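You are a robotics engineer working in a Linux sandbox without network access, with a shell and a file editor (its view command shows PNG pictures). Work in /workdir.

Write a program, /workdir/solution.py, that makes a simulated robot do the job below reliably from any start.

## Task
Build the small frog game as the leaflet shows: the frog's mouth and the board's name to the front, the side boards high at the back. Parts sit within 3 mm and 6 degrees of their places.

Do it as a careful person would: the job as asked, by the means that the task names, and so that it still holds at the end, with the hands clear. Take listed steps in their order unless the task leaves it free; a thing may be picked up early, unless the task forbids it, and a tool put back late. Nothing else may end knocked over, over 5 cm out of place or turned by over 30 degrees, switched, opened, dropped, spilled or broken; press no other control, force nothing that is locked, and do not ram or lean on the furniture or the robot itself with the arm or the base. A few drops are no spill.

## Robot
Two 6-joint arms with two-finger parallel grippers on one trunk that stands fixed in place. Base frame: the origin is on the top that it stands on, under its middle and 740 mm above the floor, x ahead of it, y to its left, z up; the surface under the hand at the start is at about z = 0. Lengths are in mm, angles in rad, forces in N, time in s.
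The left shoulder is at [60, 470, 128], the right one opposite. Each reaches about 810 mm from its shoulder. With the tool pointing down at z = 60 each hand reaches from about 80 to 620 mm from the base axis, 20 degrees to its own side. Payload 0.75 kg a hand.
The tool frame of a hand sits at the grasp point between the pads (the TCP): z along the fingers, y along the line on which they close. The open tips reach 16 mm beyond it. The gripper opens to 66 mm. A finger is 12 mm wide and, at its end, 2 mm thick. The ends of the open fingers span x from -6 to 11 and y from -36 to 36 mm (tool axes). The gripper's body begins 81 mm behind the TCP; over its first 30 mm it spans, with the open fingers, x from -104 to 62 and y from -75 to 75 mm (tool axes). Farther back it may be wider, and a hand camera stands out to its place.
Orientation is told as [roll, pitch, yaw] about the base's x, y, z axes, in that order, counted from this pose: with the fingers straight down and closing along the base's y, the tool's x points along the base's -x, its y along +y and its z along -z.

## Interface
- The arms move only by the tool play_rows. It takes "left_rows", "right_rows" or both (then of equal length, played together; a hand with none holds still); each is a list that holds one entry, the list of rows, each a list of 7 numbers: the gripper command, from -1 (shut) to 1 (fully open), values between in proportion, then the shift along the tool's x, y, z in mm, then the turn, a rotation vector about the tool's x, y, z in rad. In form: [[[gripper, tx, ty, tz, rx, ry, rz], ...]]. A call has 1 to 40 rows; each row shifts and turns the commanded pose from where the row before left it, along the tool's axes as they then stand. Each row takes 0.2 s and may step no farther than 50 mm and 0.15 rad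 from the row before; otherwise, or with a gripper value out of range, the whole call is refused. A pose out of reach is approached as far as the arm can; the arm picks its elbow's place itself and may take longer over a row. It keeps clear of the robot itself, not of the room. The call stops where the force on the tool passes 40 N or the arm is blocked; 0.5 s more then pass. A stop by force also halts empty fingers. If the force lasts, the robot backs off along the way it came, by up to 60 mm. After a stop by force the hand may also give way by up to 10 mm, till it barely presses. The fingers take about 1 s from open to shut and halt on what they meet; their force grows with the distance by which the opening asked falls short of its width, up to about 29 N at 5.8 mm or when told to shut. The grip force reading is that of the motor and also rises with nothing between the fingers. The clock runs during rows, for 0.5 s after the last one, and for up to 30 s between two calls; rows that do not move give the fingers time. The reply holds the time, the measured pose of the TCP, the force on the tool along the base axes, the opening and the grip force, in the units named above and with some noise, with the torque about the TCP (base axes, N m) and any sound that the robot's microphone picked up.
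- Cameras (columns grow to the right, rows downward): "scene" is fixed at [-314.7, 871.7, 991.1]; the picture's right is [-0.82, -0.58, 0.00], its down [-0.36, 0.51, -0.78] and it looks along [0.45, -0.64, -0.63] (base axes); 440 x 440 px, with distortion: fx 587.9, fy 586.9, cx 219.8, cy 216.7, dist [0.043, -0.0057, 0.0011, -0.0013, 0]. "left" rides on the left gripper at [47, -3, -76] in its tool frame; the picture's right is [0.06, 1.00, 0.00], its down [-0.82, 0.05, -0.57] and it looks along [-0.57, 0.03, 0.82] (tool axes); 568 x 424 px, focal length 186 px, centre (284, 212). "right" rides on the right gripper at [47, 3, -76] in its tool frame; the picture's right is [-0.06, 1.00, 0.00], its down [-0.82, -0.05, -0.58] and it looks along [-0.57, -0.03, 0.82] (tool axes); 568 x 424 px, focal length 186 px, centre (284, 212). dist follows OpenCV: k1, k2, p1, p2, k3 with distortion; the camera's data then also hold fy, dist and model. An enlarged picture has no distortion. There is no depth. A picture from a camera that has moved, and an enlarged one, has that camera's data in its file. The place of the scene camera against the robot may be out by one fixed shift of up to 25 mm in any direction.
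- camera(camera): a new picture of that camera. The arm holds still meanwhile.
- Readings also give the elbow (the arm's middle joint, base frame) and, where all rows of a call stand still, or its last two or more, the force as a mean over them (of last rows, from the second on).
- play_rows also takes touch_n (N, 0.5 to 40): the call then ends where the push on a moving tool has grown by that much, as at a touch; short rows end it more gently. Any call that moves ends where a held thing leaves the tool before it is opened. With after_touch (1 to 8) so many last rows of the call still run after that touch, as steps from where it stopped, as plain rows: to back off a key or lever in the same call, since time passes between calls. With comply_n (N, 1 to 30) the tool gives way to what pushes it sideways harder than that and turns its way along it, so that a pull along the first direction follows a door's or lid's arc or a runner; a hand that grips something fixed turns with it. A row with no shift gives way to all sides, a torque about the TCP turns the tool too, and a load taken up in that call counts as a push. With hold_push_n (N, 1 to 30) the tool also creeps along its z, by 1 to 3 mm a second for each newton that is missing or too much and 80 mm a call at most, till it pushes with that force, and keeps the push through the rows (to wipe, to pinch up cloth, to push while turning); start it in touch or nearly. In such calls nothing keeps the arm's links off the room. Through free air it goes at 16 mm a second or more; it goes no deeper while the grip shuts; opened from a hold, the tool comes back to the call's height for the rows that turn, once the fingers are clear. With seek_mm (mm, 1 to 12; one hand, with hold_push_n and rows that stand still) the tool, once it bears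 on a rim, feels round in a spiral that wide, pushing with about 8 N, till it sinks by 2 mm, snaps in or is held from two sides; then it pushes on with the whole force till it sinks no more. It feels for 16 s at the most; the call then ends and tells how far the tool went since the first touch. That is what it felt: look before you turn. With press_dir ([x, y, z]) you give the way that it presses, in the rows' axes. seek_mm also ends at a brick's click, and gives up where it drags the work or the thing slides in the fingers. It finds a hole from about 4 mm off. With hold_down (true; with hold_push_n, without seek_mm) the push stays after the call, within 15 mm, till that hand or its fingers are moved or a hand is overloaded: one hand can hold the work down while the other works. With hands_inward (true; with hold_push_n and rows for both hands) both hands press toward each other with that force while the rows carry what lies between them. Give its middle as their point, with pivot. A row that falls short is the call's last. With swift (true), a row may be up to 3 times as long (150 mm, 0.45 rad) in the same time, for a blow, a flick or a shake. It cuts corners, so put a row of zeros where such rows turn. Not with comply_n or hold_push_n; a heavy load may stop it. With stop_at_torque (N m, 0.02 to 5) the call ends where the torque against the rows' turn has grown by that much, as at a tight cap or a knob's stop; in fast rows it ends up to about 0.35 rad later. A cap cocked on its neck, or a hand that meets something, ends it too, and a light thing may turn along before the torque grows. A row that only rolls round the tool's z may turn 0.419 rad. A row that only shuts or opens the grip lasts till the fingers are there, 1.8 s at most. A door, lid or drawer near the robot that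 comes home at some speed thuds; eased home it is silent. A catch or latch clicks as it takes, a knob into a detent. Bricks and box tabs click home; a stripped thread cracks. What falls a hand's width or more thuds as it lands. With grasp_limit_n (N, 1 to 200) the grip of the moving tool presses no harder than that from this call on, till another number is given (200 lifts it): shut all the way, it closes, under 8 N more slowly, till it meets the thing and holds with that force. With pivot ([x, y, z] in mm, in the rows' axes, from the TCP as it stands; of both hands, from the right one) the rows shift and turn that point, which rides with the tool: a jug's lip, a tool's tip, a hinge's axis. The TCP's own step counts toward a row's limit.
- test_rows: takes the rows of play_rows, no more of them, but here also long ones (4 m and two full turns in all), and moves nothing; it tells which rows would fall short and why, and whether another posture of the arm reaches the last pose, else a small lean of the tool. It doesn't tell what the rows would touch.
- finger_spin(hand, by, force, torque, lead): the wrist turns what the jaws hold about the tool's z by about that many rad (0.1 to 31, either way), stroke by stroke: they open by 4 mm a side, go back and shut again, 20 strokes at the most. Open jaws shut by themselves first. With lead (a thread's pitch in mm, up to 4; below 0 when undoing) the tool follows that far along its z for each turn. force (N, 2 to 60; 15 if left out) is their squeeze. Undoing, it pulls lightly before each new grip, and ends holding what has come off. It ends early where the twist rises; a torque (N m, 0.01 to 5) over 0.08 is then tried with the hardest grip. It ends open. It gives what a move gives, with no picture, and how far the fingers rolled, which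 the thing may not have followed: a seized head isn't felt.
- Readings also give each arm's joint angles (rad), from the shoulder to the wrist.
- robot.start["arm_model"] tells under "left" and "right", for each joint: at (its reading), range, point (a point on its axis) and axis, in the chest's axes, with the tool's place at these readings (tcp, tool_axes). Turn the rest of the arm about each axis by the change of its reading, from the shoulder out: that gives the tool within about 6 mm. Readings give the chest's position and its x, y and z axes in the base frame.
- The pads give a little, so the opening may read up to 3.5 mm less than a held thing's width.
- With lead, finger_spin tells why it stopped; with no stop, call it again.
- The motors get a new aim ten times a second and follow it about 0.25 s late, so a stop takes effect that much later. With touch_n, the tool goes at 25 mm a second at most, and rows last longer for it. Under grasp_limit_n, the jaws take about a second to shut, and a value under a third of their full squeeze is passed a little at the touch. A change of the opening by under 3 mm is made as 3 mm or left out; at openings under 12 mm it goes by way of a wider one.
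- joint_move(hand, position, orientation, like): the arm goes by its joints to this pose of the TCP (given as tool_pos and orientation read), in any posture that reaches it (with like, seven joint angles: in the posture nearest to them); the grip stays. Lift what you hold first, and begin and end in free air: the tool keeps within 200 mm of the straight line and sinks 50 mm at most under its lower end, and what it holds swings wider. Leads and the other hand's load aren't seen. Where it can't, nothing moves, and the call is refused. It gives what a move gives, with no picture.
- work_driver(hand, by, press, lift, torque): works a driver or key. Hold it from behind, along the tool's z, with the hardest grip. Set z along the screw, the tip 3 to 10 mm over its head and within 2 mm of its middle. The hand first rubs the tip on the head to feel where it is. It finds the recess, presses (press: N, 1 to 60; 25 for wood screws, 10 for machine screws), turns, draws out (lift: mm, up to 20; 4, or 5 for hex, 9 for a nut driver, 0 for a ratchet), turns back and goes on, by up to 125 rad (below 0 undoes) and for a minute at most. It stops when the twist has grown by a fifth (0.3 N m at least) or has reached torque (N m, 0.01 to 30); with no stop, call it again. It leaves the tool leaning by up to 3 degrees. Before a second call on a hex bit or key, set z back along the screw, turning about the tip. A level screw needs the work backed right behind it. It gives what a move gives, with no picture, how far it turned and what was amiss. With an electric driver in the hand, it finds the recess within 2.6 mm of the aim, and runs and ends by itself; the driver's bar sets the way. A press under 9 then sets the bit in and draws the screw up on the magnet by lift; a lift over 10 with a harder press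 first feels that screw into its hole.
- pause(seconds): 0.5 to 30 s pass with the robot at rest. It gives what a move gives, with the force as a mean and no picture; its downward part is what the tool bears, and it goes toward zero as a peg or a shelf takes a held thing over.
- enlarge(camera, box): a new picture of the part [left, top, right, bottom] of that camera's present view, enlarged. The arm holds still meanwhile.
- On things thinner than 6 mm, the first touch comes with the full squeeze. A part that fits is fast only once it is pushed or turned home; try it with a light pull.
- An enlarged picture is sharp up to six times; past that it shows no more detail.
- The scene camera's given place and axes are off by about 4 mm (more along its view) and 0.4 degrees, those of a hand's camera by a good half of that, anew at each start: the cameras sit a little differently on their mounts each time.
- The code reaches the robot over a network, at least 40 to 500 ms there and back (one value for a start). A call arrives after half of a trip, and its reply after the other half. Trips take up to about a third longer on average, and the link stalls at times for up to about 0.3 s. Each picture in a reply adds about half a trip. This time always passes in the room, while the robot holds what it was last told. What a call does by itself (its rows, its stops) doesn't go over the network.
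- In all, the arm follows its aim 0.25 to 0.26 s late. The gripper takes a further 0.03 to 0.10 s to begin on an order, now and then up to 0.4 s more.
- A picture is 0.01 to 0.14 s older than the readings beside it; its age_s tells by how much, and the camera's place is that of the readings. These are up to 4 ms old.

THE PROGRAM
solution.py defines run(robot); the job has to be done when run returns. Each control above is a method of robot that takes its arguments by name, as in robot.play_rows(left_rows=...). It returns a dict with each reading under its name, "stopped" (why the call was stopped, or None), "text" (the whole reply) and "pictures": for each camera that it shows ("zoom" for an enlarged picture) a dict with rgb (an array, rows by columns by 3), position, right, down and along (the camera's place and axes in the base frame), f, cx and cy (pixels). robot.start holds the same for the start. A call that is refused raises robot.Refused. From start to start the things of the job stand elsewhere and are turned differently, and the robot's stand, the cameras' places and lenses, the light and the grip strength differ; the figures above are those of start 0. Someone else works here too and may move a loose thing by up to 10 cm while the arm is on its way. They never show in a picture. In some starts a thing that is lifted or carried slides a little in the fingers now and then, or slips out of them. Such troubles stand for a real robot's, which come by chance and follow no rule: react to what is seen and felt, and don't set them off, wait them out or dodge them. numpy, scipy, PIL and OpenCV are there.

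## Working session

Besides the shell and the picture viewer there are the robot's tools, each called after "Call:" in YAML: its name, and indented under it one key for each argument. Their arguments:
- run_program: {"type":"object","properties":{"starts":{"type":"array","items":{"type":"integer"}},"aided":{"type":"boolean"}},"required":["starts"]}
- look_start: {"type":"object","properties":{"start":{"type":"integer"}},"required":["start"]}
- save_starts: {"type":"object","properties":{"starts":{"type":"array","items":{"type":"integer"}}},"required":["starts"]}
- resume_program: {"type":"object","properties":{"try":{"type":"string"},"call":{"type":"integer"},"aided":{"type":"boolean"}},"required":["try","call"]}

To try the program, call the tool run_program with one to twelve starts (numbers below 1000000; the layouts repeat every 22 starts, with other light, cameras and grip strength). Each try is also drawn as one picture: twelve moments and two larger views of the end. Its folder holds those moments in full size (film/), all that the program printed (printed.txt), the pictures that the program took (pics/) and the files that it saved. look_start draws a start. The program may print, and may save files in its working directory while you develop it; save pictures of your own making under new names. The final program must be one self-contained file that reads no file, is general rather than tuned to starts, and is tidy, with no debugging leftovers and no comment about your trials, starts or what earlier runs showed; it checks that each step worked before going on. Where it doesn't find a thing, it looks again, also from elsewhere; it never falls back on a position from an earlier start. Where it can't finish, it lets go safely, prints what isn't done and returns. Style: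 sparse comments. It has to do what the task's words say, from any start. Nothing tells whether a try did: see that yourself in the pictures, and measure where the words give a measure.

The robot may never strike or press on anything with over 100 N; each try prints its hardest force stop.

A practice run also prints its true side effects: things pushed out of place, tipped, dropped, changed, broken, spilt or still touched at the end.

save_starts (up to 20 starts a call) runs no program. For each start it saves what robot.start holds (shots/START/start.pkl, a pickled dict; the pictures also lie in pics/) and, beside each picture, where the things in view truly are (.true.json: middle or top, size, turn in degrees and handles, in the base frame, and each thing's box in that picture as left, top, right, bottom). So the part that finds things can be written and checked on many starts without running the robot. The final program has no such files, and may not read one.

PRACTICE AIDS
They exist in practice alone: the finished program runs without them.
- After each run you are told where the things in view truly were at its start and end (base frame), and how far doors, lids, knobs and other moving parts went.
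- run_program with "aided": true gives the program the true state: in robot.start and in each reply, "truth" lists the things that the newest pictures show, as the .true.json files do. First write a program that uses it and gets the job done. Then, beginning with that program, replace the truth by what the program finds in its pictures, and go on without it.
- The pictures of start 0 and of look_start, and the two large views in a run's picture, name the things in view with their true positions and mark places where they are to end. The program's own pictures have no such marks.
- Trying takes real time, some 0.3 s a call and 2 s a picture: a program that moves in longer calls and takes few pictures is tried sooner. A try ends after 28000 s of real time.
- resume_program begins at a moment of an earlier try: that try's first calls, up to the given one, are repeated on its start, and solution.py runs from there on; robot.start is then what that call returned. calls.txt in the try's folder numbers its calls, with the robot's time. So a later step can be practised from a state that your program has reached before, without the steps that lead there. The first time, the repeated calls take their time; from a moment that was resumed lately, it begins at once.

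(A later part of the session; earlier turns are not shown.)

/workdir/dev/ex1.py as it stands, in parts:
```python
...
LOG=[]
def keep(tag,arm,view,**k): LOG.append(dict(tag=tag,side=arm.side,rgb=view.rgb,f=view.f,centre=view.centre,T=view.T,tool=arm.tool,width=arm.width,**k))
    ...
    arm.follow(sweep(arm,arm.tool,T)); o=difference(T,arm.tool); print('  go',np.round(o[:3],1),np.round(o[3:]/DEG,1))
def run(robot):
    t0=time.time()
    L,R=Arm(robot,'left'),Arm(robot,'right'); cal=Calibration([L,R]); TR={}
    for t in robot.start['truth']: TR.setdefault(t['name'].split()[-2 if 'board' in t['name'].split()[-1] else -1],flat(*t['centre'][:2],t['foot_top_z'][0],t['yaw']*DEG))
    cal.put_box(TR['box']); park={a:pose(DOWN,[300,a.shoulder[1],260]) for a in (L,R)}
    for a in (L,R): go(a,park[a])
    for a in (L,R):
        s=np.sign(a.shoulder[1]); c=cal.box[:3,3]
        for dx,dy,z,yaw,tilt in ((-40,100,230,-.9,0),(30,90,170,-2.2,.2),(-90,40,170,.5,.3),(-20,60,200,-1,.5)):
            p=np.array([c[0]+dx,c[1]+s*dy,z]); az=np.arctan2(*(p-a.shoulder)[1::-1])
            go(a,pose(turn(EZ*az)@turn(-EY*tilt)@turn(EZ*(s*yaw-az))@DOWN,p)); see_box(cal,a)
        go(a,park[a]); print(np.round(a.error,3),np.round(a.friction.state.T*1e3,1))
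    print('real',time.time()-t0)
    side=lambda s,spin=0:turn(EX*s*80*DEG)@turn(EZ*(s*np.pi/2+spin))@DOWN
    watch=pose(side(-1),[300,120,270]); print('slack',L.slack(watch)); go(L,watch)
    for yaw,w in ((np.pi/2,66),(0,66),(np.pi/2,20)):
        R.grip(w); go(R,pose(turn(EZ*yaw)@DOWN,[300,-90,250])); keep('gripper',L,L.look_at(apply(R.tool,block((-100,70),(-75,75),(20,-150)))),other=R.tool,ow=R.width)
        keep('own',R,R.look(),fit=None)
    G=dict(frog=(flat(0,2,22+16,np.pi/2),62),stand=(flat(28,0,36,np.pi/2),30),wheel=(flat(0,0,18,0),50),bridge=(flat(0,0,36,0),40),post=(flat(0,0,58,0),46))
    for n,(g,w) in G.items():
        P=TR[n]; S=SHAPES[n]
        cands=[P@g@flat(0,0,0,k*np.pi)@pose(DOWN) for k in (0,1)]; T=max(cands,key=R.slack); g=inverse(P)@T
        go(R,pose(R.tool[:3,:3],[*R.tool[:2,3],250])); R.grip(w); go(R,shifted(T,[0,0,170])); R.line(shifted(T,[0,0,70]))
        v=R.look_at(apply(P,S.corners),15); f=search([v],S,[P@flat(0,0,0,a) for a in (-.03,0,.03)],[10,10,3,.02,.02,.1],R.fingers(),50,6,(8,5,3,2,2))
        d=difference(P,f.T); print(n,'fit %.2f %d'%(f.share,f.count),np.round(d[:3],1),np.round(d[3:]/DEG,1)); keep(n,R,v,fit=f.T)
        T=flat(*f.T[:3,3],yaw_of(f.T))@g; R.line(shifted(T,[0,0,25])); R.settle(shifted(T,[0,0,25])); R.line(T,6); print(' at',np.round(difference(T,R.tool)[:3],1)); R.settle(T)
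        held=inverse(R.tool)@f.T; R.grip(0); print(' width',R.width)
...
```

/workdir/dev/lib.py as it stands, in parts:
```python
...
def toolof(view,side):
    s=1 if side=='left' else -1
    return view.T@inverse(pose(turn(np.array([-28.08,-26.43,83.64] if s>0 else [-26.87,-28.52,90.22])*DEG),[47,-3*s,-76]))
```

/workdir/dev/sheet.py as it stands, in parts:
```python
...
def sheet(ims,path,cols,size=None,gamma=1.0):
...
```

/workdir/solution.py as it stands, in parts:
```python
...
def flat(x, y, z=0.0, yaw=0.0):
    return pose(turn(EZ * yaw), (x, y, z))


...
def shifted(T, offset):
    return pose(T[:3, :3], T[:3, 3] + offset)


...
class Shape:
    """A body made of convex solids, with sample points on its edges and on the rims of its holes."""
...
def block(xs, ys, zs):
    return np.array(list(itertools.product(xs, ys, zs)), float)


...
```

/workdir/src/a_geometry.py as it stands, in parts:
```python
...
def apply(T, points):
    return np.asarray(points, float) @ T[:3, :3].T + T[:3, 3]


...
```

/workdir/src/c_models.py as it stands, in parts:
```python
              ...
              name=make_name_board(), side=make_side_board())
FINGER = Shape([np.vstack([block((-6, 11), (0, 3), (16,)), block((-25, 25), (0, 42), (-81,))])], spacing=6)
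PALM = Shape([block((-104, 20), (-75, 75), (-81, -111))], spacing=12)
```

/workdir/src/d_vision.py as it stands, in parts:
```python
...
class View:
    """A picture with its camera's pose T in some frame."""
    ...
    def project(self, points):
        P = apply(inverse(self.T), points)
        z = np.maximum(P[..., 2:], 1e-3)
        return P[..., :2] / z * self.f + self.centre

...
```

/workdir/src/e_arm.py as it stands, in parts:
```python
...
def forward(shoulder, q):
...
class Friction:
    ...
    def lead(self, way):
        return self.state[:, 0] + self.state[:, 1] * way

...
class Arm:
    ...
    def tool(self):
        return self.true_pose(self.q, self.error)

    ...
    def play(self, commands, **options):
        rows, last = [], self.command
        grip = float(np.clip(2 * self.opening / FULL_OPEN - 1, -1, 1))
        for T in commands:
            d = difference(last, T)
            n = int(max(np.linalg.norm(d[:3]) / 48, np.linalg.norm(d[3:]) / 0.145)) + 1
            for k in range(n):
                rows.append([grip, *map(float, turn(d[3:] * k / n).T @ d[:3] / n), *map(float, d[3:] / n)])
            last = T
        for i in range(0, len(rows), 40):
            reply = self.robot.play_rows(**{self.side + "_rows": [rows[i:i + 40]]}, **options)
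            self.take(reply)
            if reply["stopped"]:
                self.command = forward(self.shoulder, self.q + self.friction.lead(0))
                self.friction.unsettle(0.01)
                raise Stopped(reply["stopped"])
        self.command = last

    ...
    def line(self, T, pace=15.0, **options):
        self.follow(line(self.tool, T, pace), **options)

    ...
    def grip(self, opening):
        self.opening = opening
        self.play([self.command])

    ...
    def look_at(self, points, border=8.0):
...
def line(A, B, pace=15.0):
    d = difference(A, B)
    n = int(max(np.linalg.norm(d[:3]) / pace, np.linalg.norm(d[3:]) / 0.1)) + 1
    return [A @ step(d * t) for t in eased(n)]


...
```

```bash
cd /workdir && ls runs/007_start0 runs/007_start0/pics | head -70; cat runs/007_start0/printed.txt | tail -50; cat dev/sheet.py dev/models.py; ls pics | head -80
```

```text
runs/007_start0:
calls.txt
film
film.png
pics
printed.txt
solution.py

runs/007_start0/pics:
000_left.json
000_left.png
000_right.json
000_right.png
000_scene.json
000_scene.png
005_left.json
005_left.png
008_left.json
008_left.png
011_left.json
011_left.png
013_left.json
013_left.png
017_right.json
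017_right.png
020_right.json
020_right.png
023_right.json
023_right.png
025_right.json
025_right.png
032_zoom.json
032_zoom.png
033_right.json
033_right.png
037_zoom.json
037_zoom.png
038_right.json
038_right.png
042_zoom.json
042_zoom.png
043_right.json
043_right.png
049_zoom.json
049_zoom.png
  go [-0.5 -0.  -5.2] [0.7 0.2 0.5]
left box 0.96 483 True [ 1.1 -0.   0.1] [0.15 0.24 0.03] [1.4 1.9 0.7]
  go [-0.5 -0.9  0.4] [ 0.1  0.1 -0.2]
left box 0.92 505 True [-0.1  0.4 -0.8] [ 0.06 -0.15  0.03] [0.8 1.3 0.8]
  go [-5.9  1.6 -1.7] [-0.2 -0.6 -0.1]
[-0.001  0.006 -0.002 -0.001  0.009  0.021 -0.091  0.931  0.018  0.003
  0.001  0.001  0.014  0.008  0.271  0.002 -0.003  0.     0.   ] [[ -7.3  -6.7  26.3   3.2 -27.6 -16.8]
 [  4.2  11.8   4.6   2.    2.    4.2]]
  go [ 3.  -0.7  7.6] [ 0.2  1.2 -0. ]
right box 0.92 464 True [10.7  1.4 -6.3] [-2.6  -1.33 -0.49] [16.9 20.3 15.4]
  go [-1.7 -2.5 -2.9] [ 0.5  0.  -0.2]
right box 0.92 460 True [ 0.9  0.8 -0.8] [ 0.44 -0.    0.05] [3.1 2.6 1.1]
  go [-1.4 -0.1  1.5] [ 0.1  0.  -0.1]
right box 0.97 441 True [-1.7  0.4  0.3] [-0.17 -0.1   0.05] [1.2 1.5 0.7]
  go [ 0.5  0.6 -0.2] [-0.1  0.1  0.2]
right box 0.94 517 True [-0.3  0.2  0.3] [ 0.12  0.01 -0.06] [0.8 1.1 0.7]
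  go [-0.4  0.7 -5.3] [ 0.2 -1.1 -0.1]
[ 1.800e-02 -5.000e-03  5.000e-03 -2.400e-02 -3.500e-02 -6.000e-03
 -9.670e-01  1.179e+00 -3.330e-01 -2.000e-03  1.000e-03  1.000e-03
 -3.610e-01  8.200e-02  1.180e-01 -0.000e+00 -3.000e-03 -1.000e-03
  0.000e+00] [[ -5.1  -5.9  16.8   4.1 -20.    3.2]
 [  5.4  11.2   5.7   2.    2.    4.3]]
real 41.662800550460815
slack 0.8254207117394274
  go [ 7.2 -3.  -2.5] [-0.1  2.2 -2. ]
  go [-2.2  0.8  7.9] [-0.8  1.   0.1]
  go [-3.3 -2.2  2.7] [ 0.5  0.1 -0. ]
  go [-0.9  0.3 -2.4] [ 0.1 -0.5  0.3]
  go [ 0.4  1.2 -2.1] [ 0.2 -0.2 -0. ]
  go [ 0.5  0.5 -0.3] [ 0.1 -0.4 -0.2]
frog fit 0.71 333 [1.3 6.8 0.2] [ 0.8 -0.   0.3]
 at [ 1.2 -0.5  1.8]
 width 37.2
Traceback (most recent call last):
  File "solution.py", line 692, in run
    R.line(shifted(T,[0,0,100]))
    ~~~~~~^^^^^^^^^^^^^^^^^^^^^^
  File "solution.py", line 537, in line
    self.follow(line(self.tool, T, pace), **options)
    ~~~~~~~~~~~^^^^^^^^^^^^^^^^^^^^^^^^^^^^^^^^^^^^^
  File "solution.py", line 531, in follow
    self.play(commands, **options)
    ~~~~~~~~~^^^^^^^^^^^^^^^^^^^^^
  File "solution.py", line 519, in play
    raise Stopped(reply["stopped"])
<run_path>.Stopped: stopped in row 5 (right hand): the held thing left the tool; the commanded pose is now the measured one
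import cv2,numpy as np
def sheet(ims,path,cols,size=None,gamma=1.0):
    ims=[np.ascontiguousarray(i) for i in ims]
    if size: ims=[cv2.resize(i,size,interpolation=cv2.INTER_AREA if i.shape[1]>size[0] else cv2.INTER_CUBIC) for i in ims]
    H=max(i.shape[0] for i in ims); W=max(i.shape[1] for i in ims)
    rows=(len(ims)+cols-1)//cols; o=np.zeros((rows*H,cols*W,3),np.uint8)
    for k,i in enumerate(ims): o[k//cols*H:k//cols*H+i.shape[0],k%cols*W:k%cols*W+i.shape[1]]=i
    if gamma!=1: o=(255*(o/255.)**gamma).astype(np.uint8)
    cv2.imwrite('/workdir/pics/'+path,o[:,:,::-1])
def post(p):
    g,G,c,C,h=p['g'],p['G'],p['c'],p['C'],p['h']; w=p['w']
    pillar=np.vstack([block((g,w),(g,w),(0,h)),block((G,w),(G,w),(70,))])
    core=np.vstack([block((-c,c),(-c,c),(0,p['h2'])),block((-C,C),(-C,C),(70,))])
    return Shape(around([pillar],4)+[core])
def stand(p):
    a,b,w,s,S=p['a'],p['b'],p['w'],p['s'],p['S']
    up=[block((a,b),(-w,w),(p['t'],p['z']))]+[np.vstack([block((a,b),(k*s,k*w),(p['z'],p['z2'])),block((a,b),(k*S,k*w),(p['H'],))]) for k in (1,-1)]
    return Shape([block((-46,46),(-p['W'],p['W']),(0,p['t']))]+around(up,2),[(0,0,p['t'],p['R'],p['t'])]+[(k*p['x'],0,p['t'],p['r'],p['t']) for k in (1,-1)])
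def wheel(p):
    ax=np.vstack([ring(0,0,z,p['r'],14) for z in (-36,36)])[:,[2,0,1]]+[0,0,15]
    return Shape([ax]+[apply(pose(turn(EX*k*np.pi/4),[0,0,15]),block((-p['l'],p['l']),(-p['R'],p['R']),(-p['t'],p['t']))) for k in (1,-1)])
def bridge(p):
    a=np.linspace(0,np.pi,13); w=p['w']
    arch=[slab([(r*np.cos(t),p['z']+r*np.sin(t)) for t in a[i:i+2] for r in (p['ri'],p['ro'])],w) for i in range(12)]
    return Shape(arch+around([block((p['ri'],p['ro']),(-w,w),(0,p['z'])),block((p['ri'],33),(-w,w),(0,p['t']))],2),[(k*p['x'],0,p['t'],p['r'],p['t']) for k in (1,-1)])
def frog(p):
    sol=[block((-39,39),(-p['W'],p['W']),(0,p['t']))]
    for n in ('b','j','h'): sol.append(egg([0,p[n+'y'],p[n+'z']],[p[n+'a'],p[n+'b'],p[n+'c']],p[n+'p']*.05))
    for k in (1,-1):
        sol.append(egg([k*p['ex'],p['ey'],p['ez']],[p['er']]*3)); sol.append(egg([k*p['lx'],p['ly'],p['lz']],[p['la'],p['lb'],p['lc']],p['lp']*.05))
    return Shape(sol,[(k*p['x'],0,p['t'],p['r'],p['t']) for k in (1,-1)])
PP=dict(post=dict(g=4,G=6,c=7,C=5,h=64,h2=64,w=13),stand=dict(a=26,b=32,w=10,s=3.5,S=6,t=6,z=28,z2=38,H=43,W=23,R=17,x=39,r=3.3),
 wheel=dict(r=3,l=23,R=20,t=1),bridge=dict(z=19,ri=17,ro=20,w=9,t=6,x=26,r=3.3),
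 frog=dict(W=23,t=6,x=31,r=3.3,by=4,bz=22,ba=19,bb=20,bc=17,bp=0,jy=-14,jz=30,ja=18,jb=19,jc=6,jp=0,hy=-10,hz=45,ha=18,hb=19,hc=7,hp=-12,ex=10,ey=-12,ez=55,er=5,lx=19,ly=10,lz=13,la=6,lb=13,lc=8,lp=0))
def side(p):
    return Shape([slab([(-109,0),(109,0),(109,p['H']),(p['k'],p['H']),(-109,p['h'])],p['t'])],spacing=4)
def name(p):
    xs=np.linspace(-134,134,25); u=xs/134
    return Shape([slab([(-134,0),(134,0)]+list(zip(xs,p['H']-(p['H']-p['h'])*((1-p['k']*.1)*u**2+p['k']*.1*u**4))),p['t'])],spacing=4)
a.png
b.png
c.png
d.png
leaf.png
sc0.png
sc1.png
```

View /workdir/start0/pics/000_scene.png

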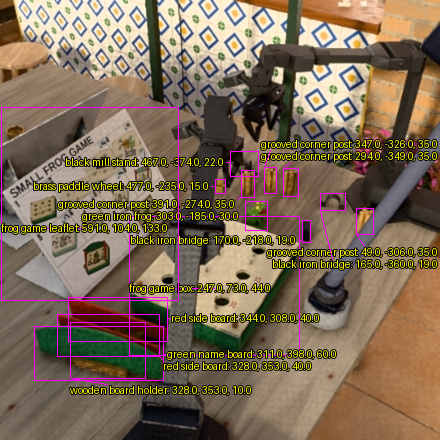

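```bash
cd /workdir && python -c "
import sys; sys.path.insert(0,'dev')
from lib import *
from PIL import Image
ims=[np.array(Image.open(f'runs/007_start0/pics/{n}.png').convert('RGB')) for n in ('032_zoom','037_zoom','042_zoom','033_right','043_right','049_zoom')]
sheet(ims,'a.png',3,gamma=.7)
"; tail -12 runs/007_start0/calls.txt; ls runs/007_start0/film
```

```text
35 74.5 s play_rows
36 77.5 s play_rows
37 79.5 s play_rows
38 79.6 s enlarge
39 81.2 s play_rows
40 82.2 s play_rows
41 83.2 s play_rows
42 84.2 s play_rows
43 85.8 s play_rows
44 86.8 s play_rows
45 88.5 s play_rows
46 90.1 s play_rows
00_0s.png
01_7s.png
02_21s.png
03_29s.png
04_37s.png
05_43s.png
06_58s.png
07_63s.png
08_69s.png
09_75s.png
10_86s.png
11_90s.png
```

View /workdir/pics/a.png

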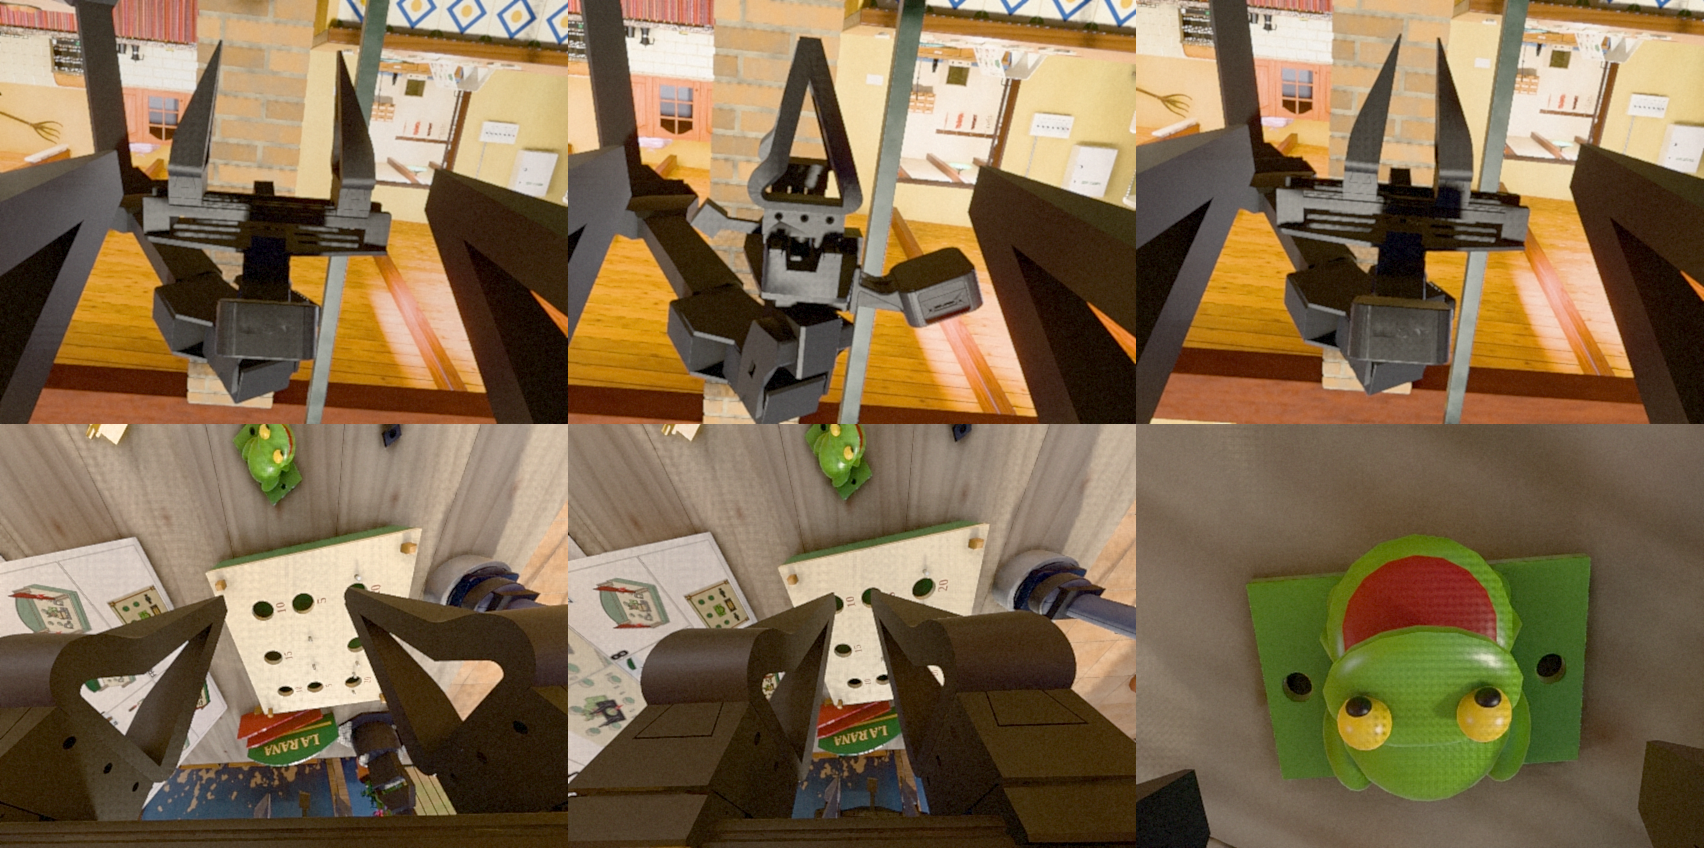

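```bash
cd /workdir && cat > /tmp/g.py <<'EOF'
import sys; sys.path.insert(0,'dev')
from lib import *
from PIL import Image
def load(n,run='007_start0'):
    j=json.load(open(f'runs/{run}/pics/{n}.json')); j['rgb']=np.array(Image.open(f'runs/{run}/pics/{n}.png').convert('RGB')); return j
j=load('032_zoom'); print({k:v for k,v in j.items() if k!='rgb'})
ims=[]
for n,o,ax in (('032_zoom','033_right',1),('037_zoom','038_right',0)):
    v=View(load(n)); w=View(load(o)); T=toolof(w,'right'); print(T)
    im=cv2.resize((255*(v.rgb/255.)**.6).astype(np.uint8),None,fx=2,fy=2,interpolation=cv2.INTER_CUBIC)
    for a in range(-120,121,20):
        p=np.zeros((2,3)); p[:,ax]=a; p[:,2]=(16,-200); uv=v.project(apply(T,p))*2
        cv2.line(im,tuple(uv[0].astype(int)),tuple(uv[1].astype(int)),(0,255,255) if a else (255,0,0),1); cv2.putText(im,str(a),tuple(uv[0].astype(int)),0,.4,(0,0,255))
    for z in range(0,-201,-20):
        p=np.zeros((2,3)); p[:,ax]=(-120,120); p[:,2]=z; uv=v.project(apply(T,p))*2
        cv2.line(im,tuple(uv[0].astype(int)),tuple(uv[1].astype(int)),(0,255,255) if z else (255,0,0),1); cv2.putText(im,str(z),tuple(uv[0].astype(int)),0,.4,(0,0,255))
    ims.append(im[:,150:950])
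sheet(ims,'a.png',2)
EOF
python /tmp/g.py
```

```text
{'position': [287.7, 205.2, 234.2], 'right': [0.9934, 0.0275, -0.1109], 'down': [0.0913, 0.3912, 0.9158], 'along': [0.0685, -0.9199, 0.3862], 'f': 472.7, 'cx': 275.8, 'cy': 265.3, 'age_s': 0.038}
[[ -0.02  -1.    -0.06 300.4 ]
 [ -1.     0.02  -0.03 -93.44]
 [  0.04   0.06  -1.   241.12]
 [  0.     0.     0.     1.  ]]
[[ -1.     0.02  -0.05 303.32]
 [  0.02   1.    -0.03 -97.75]
 [  0.05  -0.03  -1.   245.92]
 [  0.     0.     0.     1.  ]]
```

View /workdir/pics/a.png

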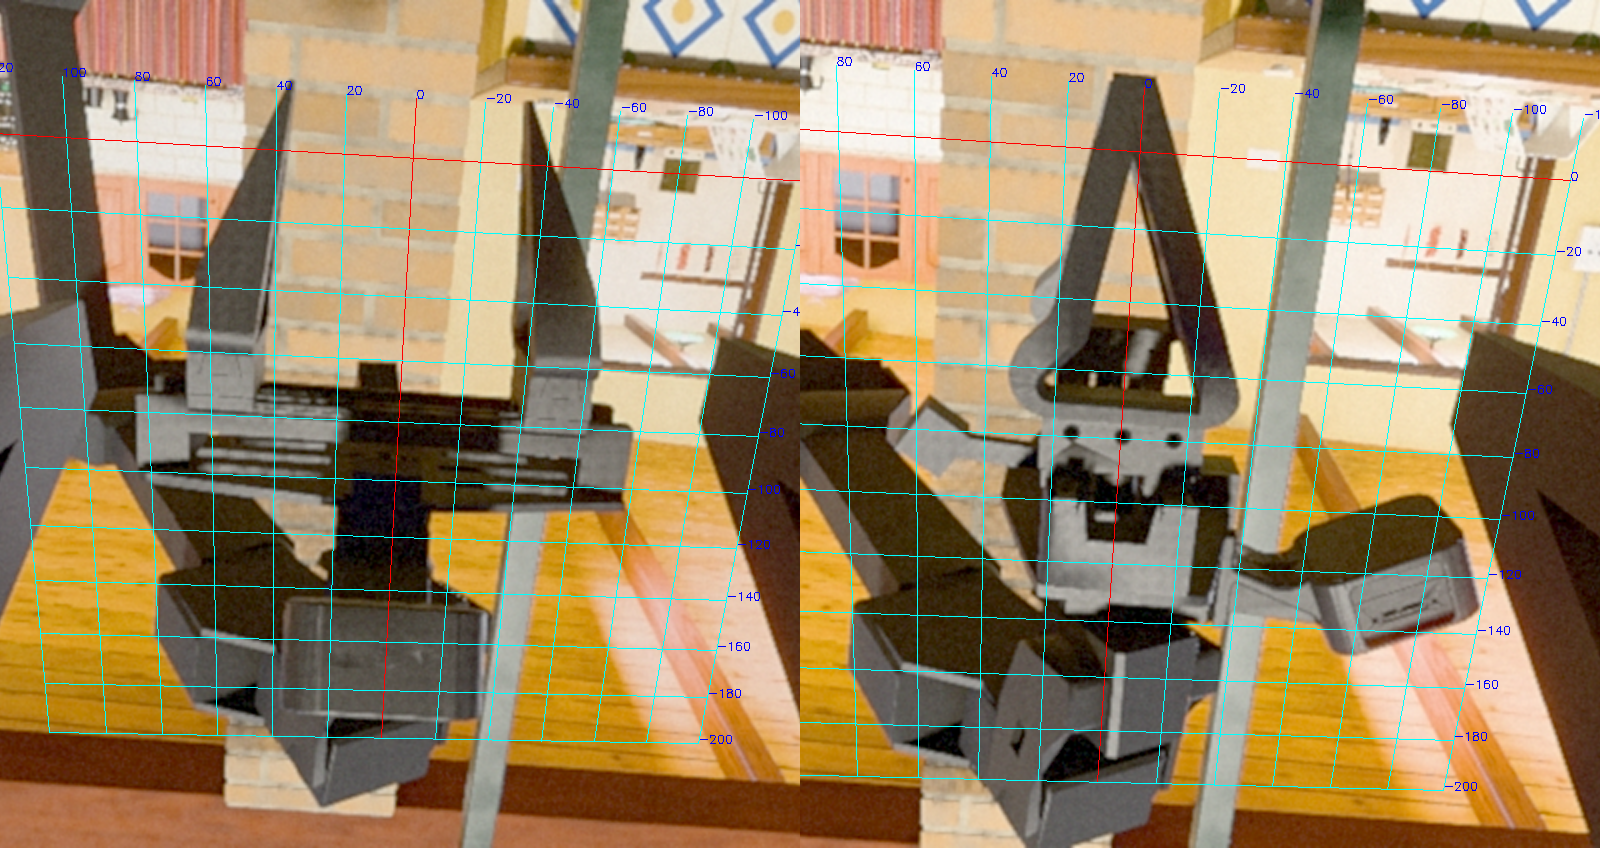

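```bash
cd /workdir && python - <<'EOF'
import re
s=open('src/c_models.py').read()
s=s[:s.index('FINGER =')]+'''FINGER = Shape([np.vstack([block((-4, 10), (0, 2.5), (16,)), block((-29, 27), (0, 25), (-60, -81))]),
                block((0, 34), (0, 25), (-42, -81))], spacing=6)
PALM = Shape([block((-34, 34), (-75, 75), (-75, -112)), block((-34, 34), (-34, 34), (-112, -230)),
              block((-114, -34), (-28, 28), (-96, -146)), block((34, 64), (-12, 12), (-79, -95))], spacing=12)
'''
open('src/c_models.py','w').write(s)
s=open('src/e_arm.py').read()
s=s.replace("self.command = forward(self.shoulder, self.q + self.friction.lead(0))\n                self.friction.unsettle","self.command = self.read\n                self.friction.unsettle")
open('src/e_arm.py','w').write(s)
s=open('dev/ex1.py').read()
a=s.index("    for yaw,w in ((np.pi/2,66)"); b=s.index("    G=dict(")
s=s[:a]+s[b:]
s=s.replace("frog=(flat(0,2,22+16,np.pi/2),62)","frog=(flat(0,4,27,np.pi/2),66)")
s=s.replace("def run(robot):","def run(robot):\n    try: main(robot)\n    finally: pickle.dump(LOG,open('log.pkl','wb'))\ndef main(robot):")
s=s.replace("        R.line(shifted(T,[0,0,100]))\n        v=R.look_at","        keep(n+' gripped',R,R.look_at(apply(R.tool@held,S.corners),10),fit=R.tool@held); print(R.force)\n        try: R.line(shifted(T,[0,0,100]),8)\n        except Stopped as e: print(e,R.width); R.grip(w); R.line(shifted(T,[0,0,100])); continue\n        print(R.force)\n        v=R.look_at")
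open('dev/ex1.py','w').write(s)
EOF
cat src/[a-e]_*.py dev/ex1.py > solution.py; python -c "import ast;ast.parse(open('solution.py').read())"
```

```text
(no output)
```

Call:
run_program:
  starts: [0]
  aided: true

```text
start 0: the program crashed; ended at 382 s after 198 calls; force stops 1, the hardest at 58 N; side effects: fg back is still touched; picture: runs/008_start0/film.png
truly, at the start (base frame, mm): frog game box middle [247.0, 73.0, 44.0], turned -83.0 degrees; grooved corner post middle [391.0, -274.0, 35.0], turned 93.0 degrees; grooved corner post middle [294.0, -349.0, 35.0], turned -101.0 degrees; grooved corner post middle [347.0, -326.0, 35.0], turned 46.0 degrees; grooved corner post middle [49.0, -306.0, 35.0], turned -89.0 degrees; green name board middle [311.0, 398.0, 60.0], turned 20.0 degrees; red side board middle [328.0, 353.0, 40.0], turned 20.0 degrees; red side board middle [344.0, 308.0, 40.0], turned 20.0 degrees; green iron frog middle [303.0, -185.0, 30.0], turned -58.0 degrees; black mill stand middle [467.0, -374.0, 22.0], turned 150.0 degrees; brass paddle wheel middle [477.0, -235.0, 15.0], turned -145.0 degrees; black iron bridge middle [170.0, -218.0, 19.0], turned 119.0 degrees; black iron bridge middle [165.0, -360.0, 19.0], turned 20.0 degrees; frog game leaflet middle [591.0, 104.0, 133.0], turned -85.0 degrees; wooden board holder middle [328.0, 353.0, 10.0], turned -70.0 degrees
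truly, at the end (base frame, mm): frog game box middle [247.0, 73.0, 44.0], turned -83.0 degrees; grooved corner post middle [389.0, -276.0, 35.0], turned 92.0 degrees; grooved corner post middle [294.0, -349.0, 35.0], turned -101.0 degrees; grooved corner post middle [347.0, -326.0, 35.0], turned 46.0 degrees; grooved corner post middle [49.0, -306.0, 35.0], turned -89.0 degrees; green name board middle [321.0, 365.0, 61.0], turned 29.0 degrees; red side board middle [331.0, 347.0, 39.0], turned 20.0 degrees; red side board middle [345.0, 307.0, 40.0], turned 20.0 degrees; green iron frog middle [312.0, -180.0, 30.0], turned -60.0 degrees; black mill stand middle [464.0, -379.0, 22.0], turned 148.0 degrees; brass paddle wheel middle [486.0, -237.0, 15.0], turned -147.0 degrees; black iron bridge middle [167.0, -222.0, 19.0], turned 117.0 degrees; black iron bridge middle [165.0, -360.0, 19.0], turned 20.0 degrees; wooden board holder middle [328.0, 353.0, 10.0], turned -70.0 degrees; frog game leaflet middle [591.0, 104.0, 133.0], turned -85.0 degrees
1.1 -1.4  0.1]
  go [  7.1 -14.7  29.1] [ 1.1  1.1 -0.5]
  go [-19.7   1.3  -4.1] [ 6.4 -0.2 -8.1]
  go [  8.3 -26.6   7.6] [7.5 6.1 8.4]
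  go [ 33.3 -20.1   5.3] [1.4 2.1 0.8]
  go [10.2  1.2  5.6] [-0.2  0.5  0.1]
  go [-62.2 -31.5 -42.5] [ 0.9 -1.2  0.5]
bridge fit 0.00 0 [0. 0. 0.] [ 0.   0.  -1.7]
 at [0.9 1.1 0.6]
 width 14.3
[-0.6 -1.1  0.4]
[ 0.5 -0.2 -2.7]
bridge held 0.00 0 [0. 0. 0.] [0. 0. 0.] 14.3
  go [ 46.5 -32.2  21.3] [-0.  -0.1 -0.5]
  go [  9.4 -20.8  15.1] [-0.6 -0.8 -0.2]
  go [ 6.6 -0.  -3.3] [ 7.3  2.1 -5. ]
  go [  5.  -28.3   9.2] [8.1 5.8 8.7]
  go [-19.8   0.6 -13.1] [0.3 1.6 1.1]
  go [-0.3 -4.5  5.6] [-0.4  0.3  0.2]
  go [48.1 19.2  2.1] [-0.2  0.1  0.1]
post fit 0.00 0 [0. 0. 0.] [ 0.   0.  -1.7]
 at [-1.   1.9  3.6]
 width 25.0
[-0.6 -0.6  0.9]
[ 0.6 -0.5 -2.2]
post held 0.00 0 [0. 0. 0.] [0. 0. 0.] 25.0
  go [ 9.3  3.3 38.1] [-0.1  0.5 -0.7]
  go [ 13.  -20.    2.8] [-1.4 -0.8 -0.3]
  go [15.1  0.4 -7.4] [ 8.2  3.1 -4. ]
  go [  3.9 -27.7  10.3] [8.  5.9 8.5]
  go [19.8 18.4 -6.2] [-0.3  2.1  0.7]
  go [ 23.4  -4.8 -21.2] [-0.3 -0.4 -0.2]
  go [ 2.2 -4.9 -1.7] [0.9 1.7 3. ]
  go [-1.9 -1.1  0.1] [ 0.2 -0.2  0.2]
  go [ 16.  -27.6  24.6] [ 7.7  3.1 -2.6]
  go [-0.3  2.8  3.1] [-0.6  0.6  0.3]
name 5.2
  go [ 2.5 -4.3 -2.3] [-0.  -0.1  0. ]
  go [-1.2 -0.9 -0.7] [ 0.3 -0.1  0. ]
  go [1.4 3.2 1.3] [ 0.2 -0.5 -0.5]
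  go [ 0.6  1.5 -1.8] [0.5 0.1 0. ]
Traceback (most recent call last):
  File "solution.py", line 667, in run
    try: main(robot)
         ~~~~^^^^^^^
  File "solution.py", line 707, in main
    L.line(T,8); L.settle(T); held=inverse(L.tool)@P; L.grip(0); print(n,L.width); L.line(shifted(T,[0,0,30]),6); up=shifted(T,[0,0,190]); L.line(up); keep(n+' held',L,L.look(),fit=L.tool@held)
    ~~~~~~^^^^^
  File "solution.py", line 538, in line
    self.follow(line(self.tool, T, pace), **options)
    ~~~~~~~~~~~^^^^^^^^^^^^^^^^^^^^^^^^^^^^^^^^^^^^^
  File "solution.py", line 532, in follow
    self.play(commands, **options)
    ~~~~~~~~~^^^^^^^^^^^^^^^^^^^^^
  File "solution.py", line 520, in play
    raise Stopped(reply["stopped"])
<run_path>.Stopped: stopped in row 7 (left hand): the force on the tool passed its limit at 58 N (the readings are from after the stop); the commanded pose is now the measured one
```

```bash
cd /workdir && sed -n 22,75p runs/008_start0/printed.txt; cat runs/008_start0/calls.txt | sed -n 28,110p | tr '\n' ';'
```

```text
right box 0.94 517 True [-0.3  0.7 -0.1] [ 0.24  0.08 -0.01] [0.8 1.2 0.7]
  go [-0.4 -0.7 -5. ] [ 0.3 -1.2  0. ]
[ 2.000e-02 -2.000e-03  3.000e-03 -2.400e-02 -3.900e-02 -2.000e-03
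 -7.300e-01  1.626e+00 -1.136e+00 -2.000e-03  1.000e-03  1.000e-03
 -3.910e-01 -4.100e-02  5.670e-01 -1.000e-03 -3.000e-03  0.000e+00
  0.000e+00] [[ -1.2  -4.9  17.2   1.8 -22.4   1.9]
 [  5.   10.6   5.3   1.8   2.    4.5]]
real 38.21897649765015
slack 0.8246129632327726
  go [ 6.7 -0.5 -3. ] [-0.6  1.8 -1.8]
  go [-0.3 -0.2 -0.7] [ 0.   0.1 -0.2]
  go [2.3 0.  5.8] [ 0.1  0.8 -0.1]
frog fit 0.00 0 [0. 0. 0.] [ 0.   0.  -1.7]
 at [ 0.4  0.2 -1.2]
 width 33.5
[-1.3 -0.8  2.3]
[ 0.3  0.4 -5.8]
frog held 0.00 0 [0. 0. 0.] [0. 0. 0.] 33.3
  go [25.3 -6.8 16. ] [ 0.2 -0.5  9. ]
  go [ 11.3 -18.8  13.6] [-0.1 -0.2  0.9]
  go [-2.  -1.3 -3.4] [ 7.3  1.5 -7.1]
  go [  6.2 -26.8  10.1] [8.2 6.  9.4]
  go [ 7.5 -2.3 -8. ] [1.6 0.7 0.6]
  go [-0.4  0.4 -0.1] [ 0.2  0.  -0.2]
  go [35.2  6.3  5. ] [-0.7  0.5 -0. ]
stand fit 0.00 0 [0. 0. 0.] [ 0.   0.  -1.7]
 at [-2.  -1.9  1. ]
 width 5.5
[3.6 0.7 0.2]
[ 0.6  0.  -3.6]
stand held 0.00 0 [0. 0. 0.] [0. 0. 0.] 5.5
  go [-4.5 15.1 45.2] [-0.6  0.3 -0.6]
  go [ 13.4 -20.5   5.7] [-0.5 -1.   0.1]
  go [ 10.7   2.8 -10.6] [ 9.2  3.  -5.2]
  go [  5.6 -33.2  10.8] [8.6 6.8 9.5]
  go [42.6  9.4 -5.9] [0.6 2.2 0.8]
  go [2.1 3.1 2.2] [-0.3  0.4  0.2]
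  go [-0.5  3.4 13.9] [-0.2  0.1 -0.6]
wheel fit 0.00 0 [0. 0. 0.] [ 0.   0.  -1.7]
 at [-3.   0.  -2.3]
 width 29.1
[-0.9  0.4  0.1]
[ 0.6  0.2 -2.6]
wheel held 0.00 0 [0. 0. 0.] [0. 0. 0.] 29.1
  go [10.5 19.2 17.7] [ 1.1 -1.4  0.1]
  go [  7.1 -14.7  29.1] [ 1.1  1.1 -0.5]
  go [-19.7   1.3  -4.1] [ 6.4 -0.2 -8.1]
  go [  8.3 -26.6   7.6] [7.5 6.1 8.4]
  go [ 33.3 -20.1   5.3] [1.4 2.1 0.8]
  go [10.2  1.2  5.6] [-0.2  0.5  0.1]
  go [-62.2 -31.5 -42.5] [ 0.9 -1.2  0.5]
bridge fit 0.00 0 [0. 0. 0.] [ 0.   0.  -1.7]
 at [0.9 1.1 0.6]
 width 14.3
28 67.4 s play_rows;29 69.3 s play_rows;30 69.4 s enlarge;31 72.7 s play_rows;32 72.7 s enlarge;33 75.0 s play_rows;34 77.6 s play_rows;35 77.6 s enlarge;36 81.1 s play_rows;37 81.2 s enlarge;38 87.2 s play_rows;39 87.3 s enlarge;40 93.8 s play_rows;41 95.8 s play_rows;42 99.0 s play_rows;43 100.4 s play_rows;44 101.4 s play_rows;45 102.6 s play_rows;46 104.5 s play_rows;47 106.1 s play_rows;48 107.5 s play_rows;49 110.3 s play_rows;50 112.3 s play_rows;51 112.4 s enlarge;52 113.6 s play_rows;53 114.6 s play_rows;54 115.6 s play_rows;55 116.6 s play_rows;56 117.5 s play_rows;57 118.9 s play_rows;58 119.9 s play_rows;59 121.1 s play_rows;60 121.2 s enlarge;61 124.4 s play_rows;62 124.5 s enlarge;63 126.6 s play_rows;64 130.0 s play_rows;65 130.0 s enlarge;66 134.2 s play_rows;67 134.3 s enlarge;68 140.3 s play_rows;69 140.4 s enlarge;70 146.8 s play_rows;71 150.8 s play_rows;72 154.2 s play_rows;73 155.2 s play_rows;74 156.2 s play_rows;75 158.7 s play_rows;76 160.7 s play_rows;77 162.1 s play_rows;78 163.4 s play_rows;79 165.4 s play_rows;80 167.2 s play_rows;81 167.3 s enlarge;82 168.7 s play_rows;83 169.7 s play_rows;84 170.7 s play_rows;85 172.3 s play_rows;86 173.3 s play_rows;87 174.3 s play_rows;88 175.3 s play_rows;89 176.5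 s play_rows;90 176.6 s enlarge;91 179.8 s play_rows;92 179.9 s enlarge;93 181.9 s play_rows;94 184.5 s play_rows;95 184.6 s enlarge;96 188.2 s play_rows;97 188.3 s enlarge;98 194.3 s play_rows;99 194.4 s enlarge;100 200.9 s play_rows;101 203.8 s play_rows;102 207.0 s play_rows;103 208.3 s play_rows;104 209.3 s play_rows;105 210.5 s play_rows;106 212.5 s play_rows;107 214.1 s play_rows;108 215.1 s play_rows;109 218.9 s play_rows;110 221.7 s play_rows;
```

View /workdir/runs/008_start0/film.png

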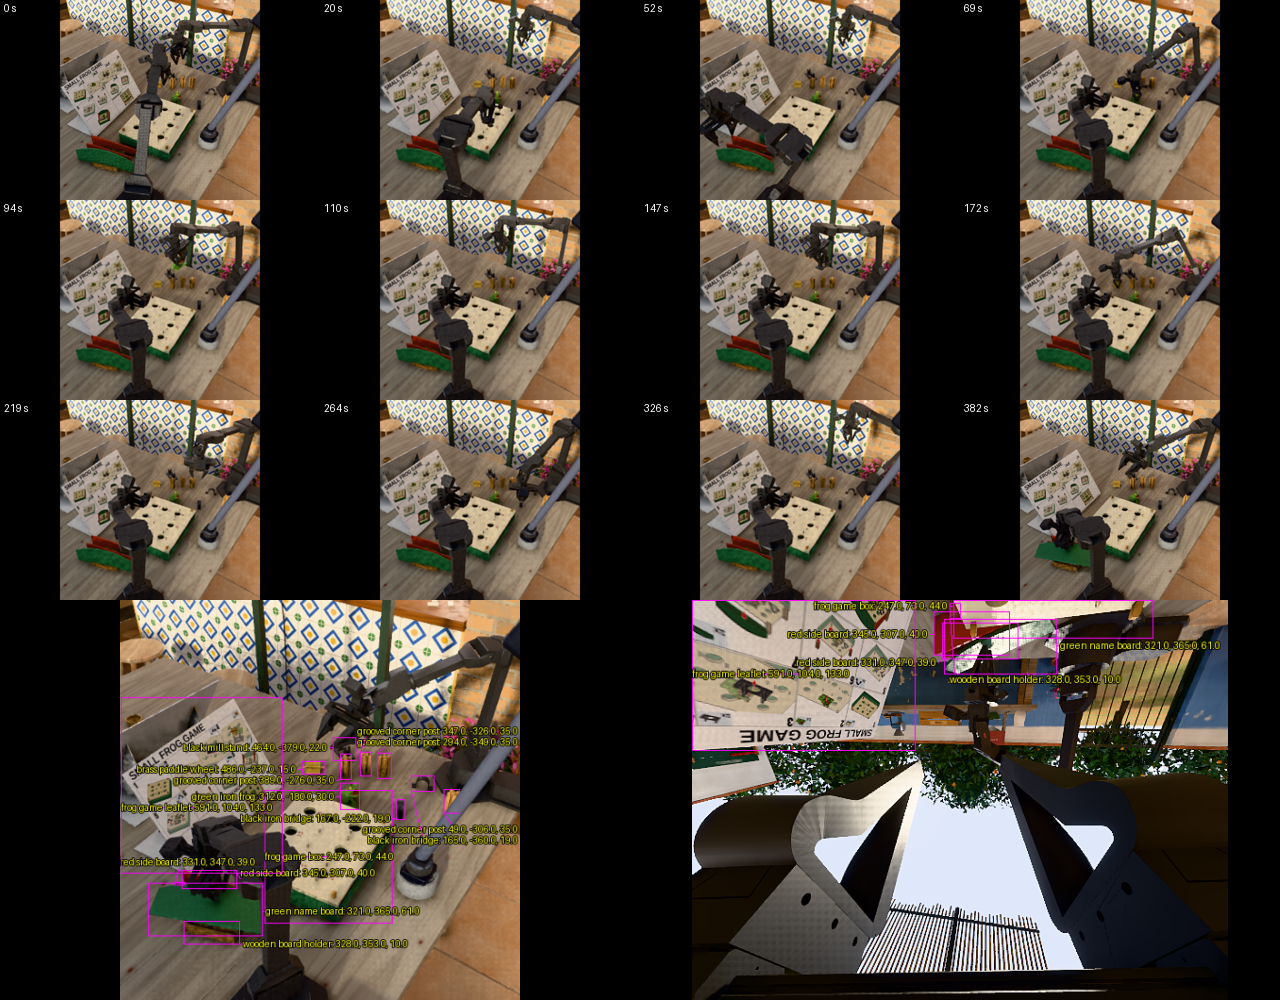

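```bash
cd /workdir && cat > /tmp/g.py <<'EOF'
import sys; sys.path.insert(0,'dev')
from lib import *
LOG=pickle.load(open('runs/008_start0/log.pkl','rb'))
print([(i,l['tag']) for i,l in enumerate(LOG)])
s=[l for l in LOG if l['tag'].endswith('seen')]
sheet([l['rgb'][::-1,::-1] for l in s[:15]],'a.png',3,size=(480,358),gamma=.6)
EOF
python /tmp/g.py
```

```text
[(0, 'box'), (1, 'box'), (2, 'box'), (3, 'box'), (4, 'box'), (5, 'box'), (6, 'box'), (7, 'box'), (8, 'frog'), (9, 'frog gripped'), (10, 'frog held'), (11, 'frog seen'), (12, 'frog seen'), (13, 'frog seen'), (14, 'stand'), (15, 'stand gripped'), (16, 'stand held'), (17, 'stand seen'), (18, 'stand seen'), (19, 'stand seen'), (20, 'wheel'), (21, 'wheel gripped'), (22, 'wheel held'), (23, 'wheel seen'), (24, 'wheel seen'), (25, 'wheel seen'), (26, 'bridge'), (27, 'bridge gripped'), (28, 'bridge held'), (29, 'bridge seen'), (30, 'bridge seen'), (31, 'bridge seen'), (32, 'post'), (33, 'post gripped'), (34, 'post held'), (35, 'post seen'), (36, 'post seen'), (37, 'post seen'), (38, 'name'), (39, 'name held'), (40, 'name seen'), (41, 'name seen'), (42, 'side')]
```

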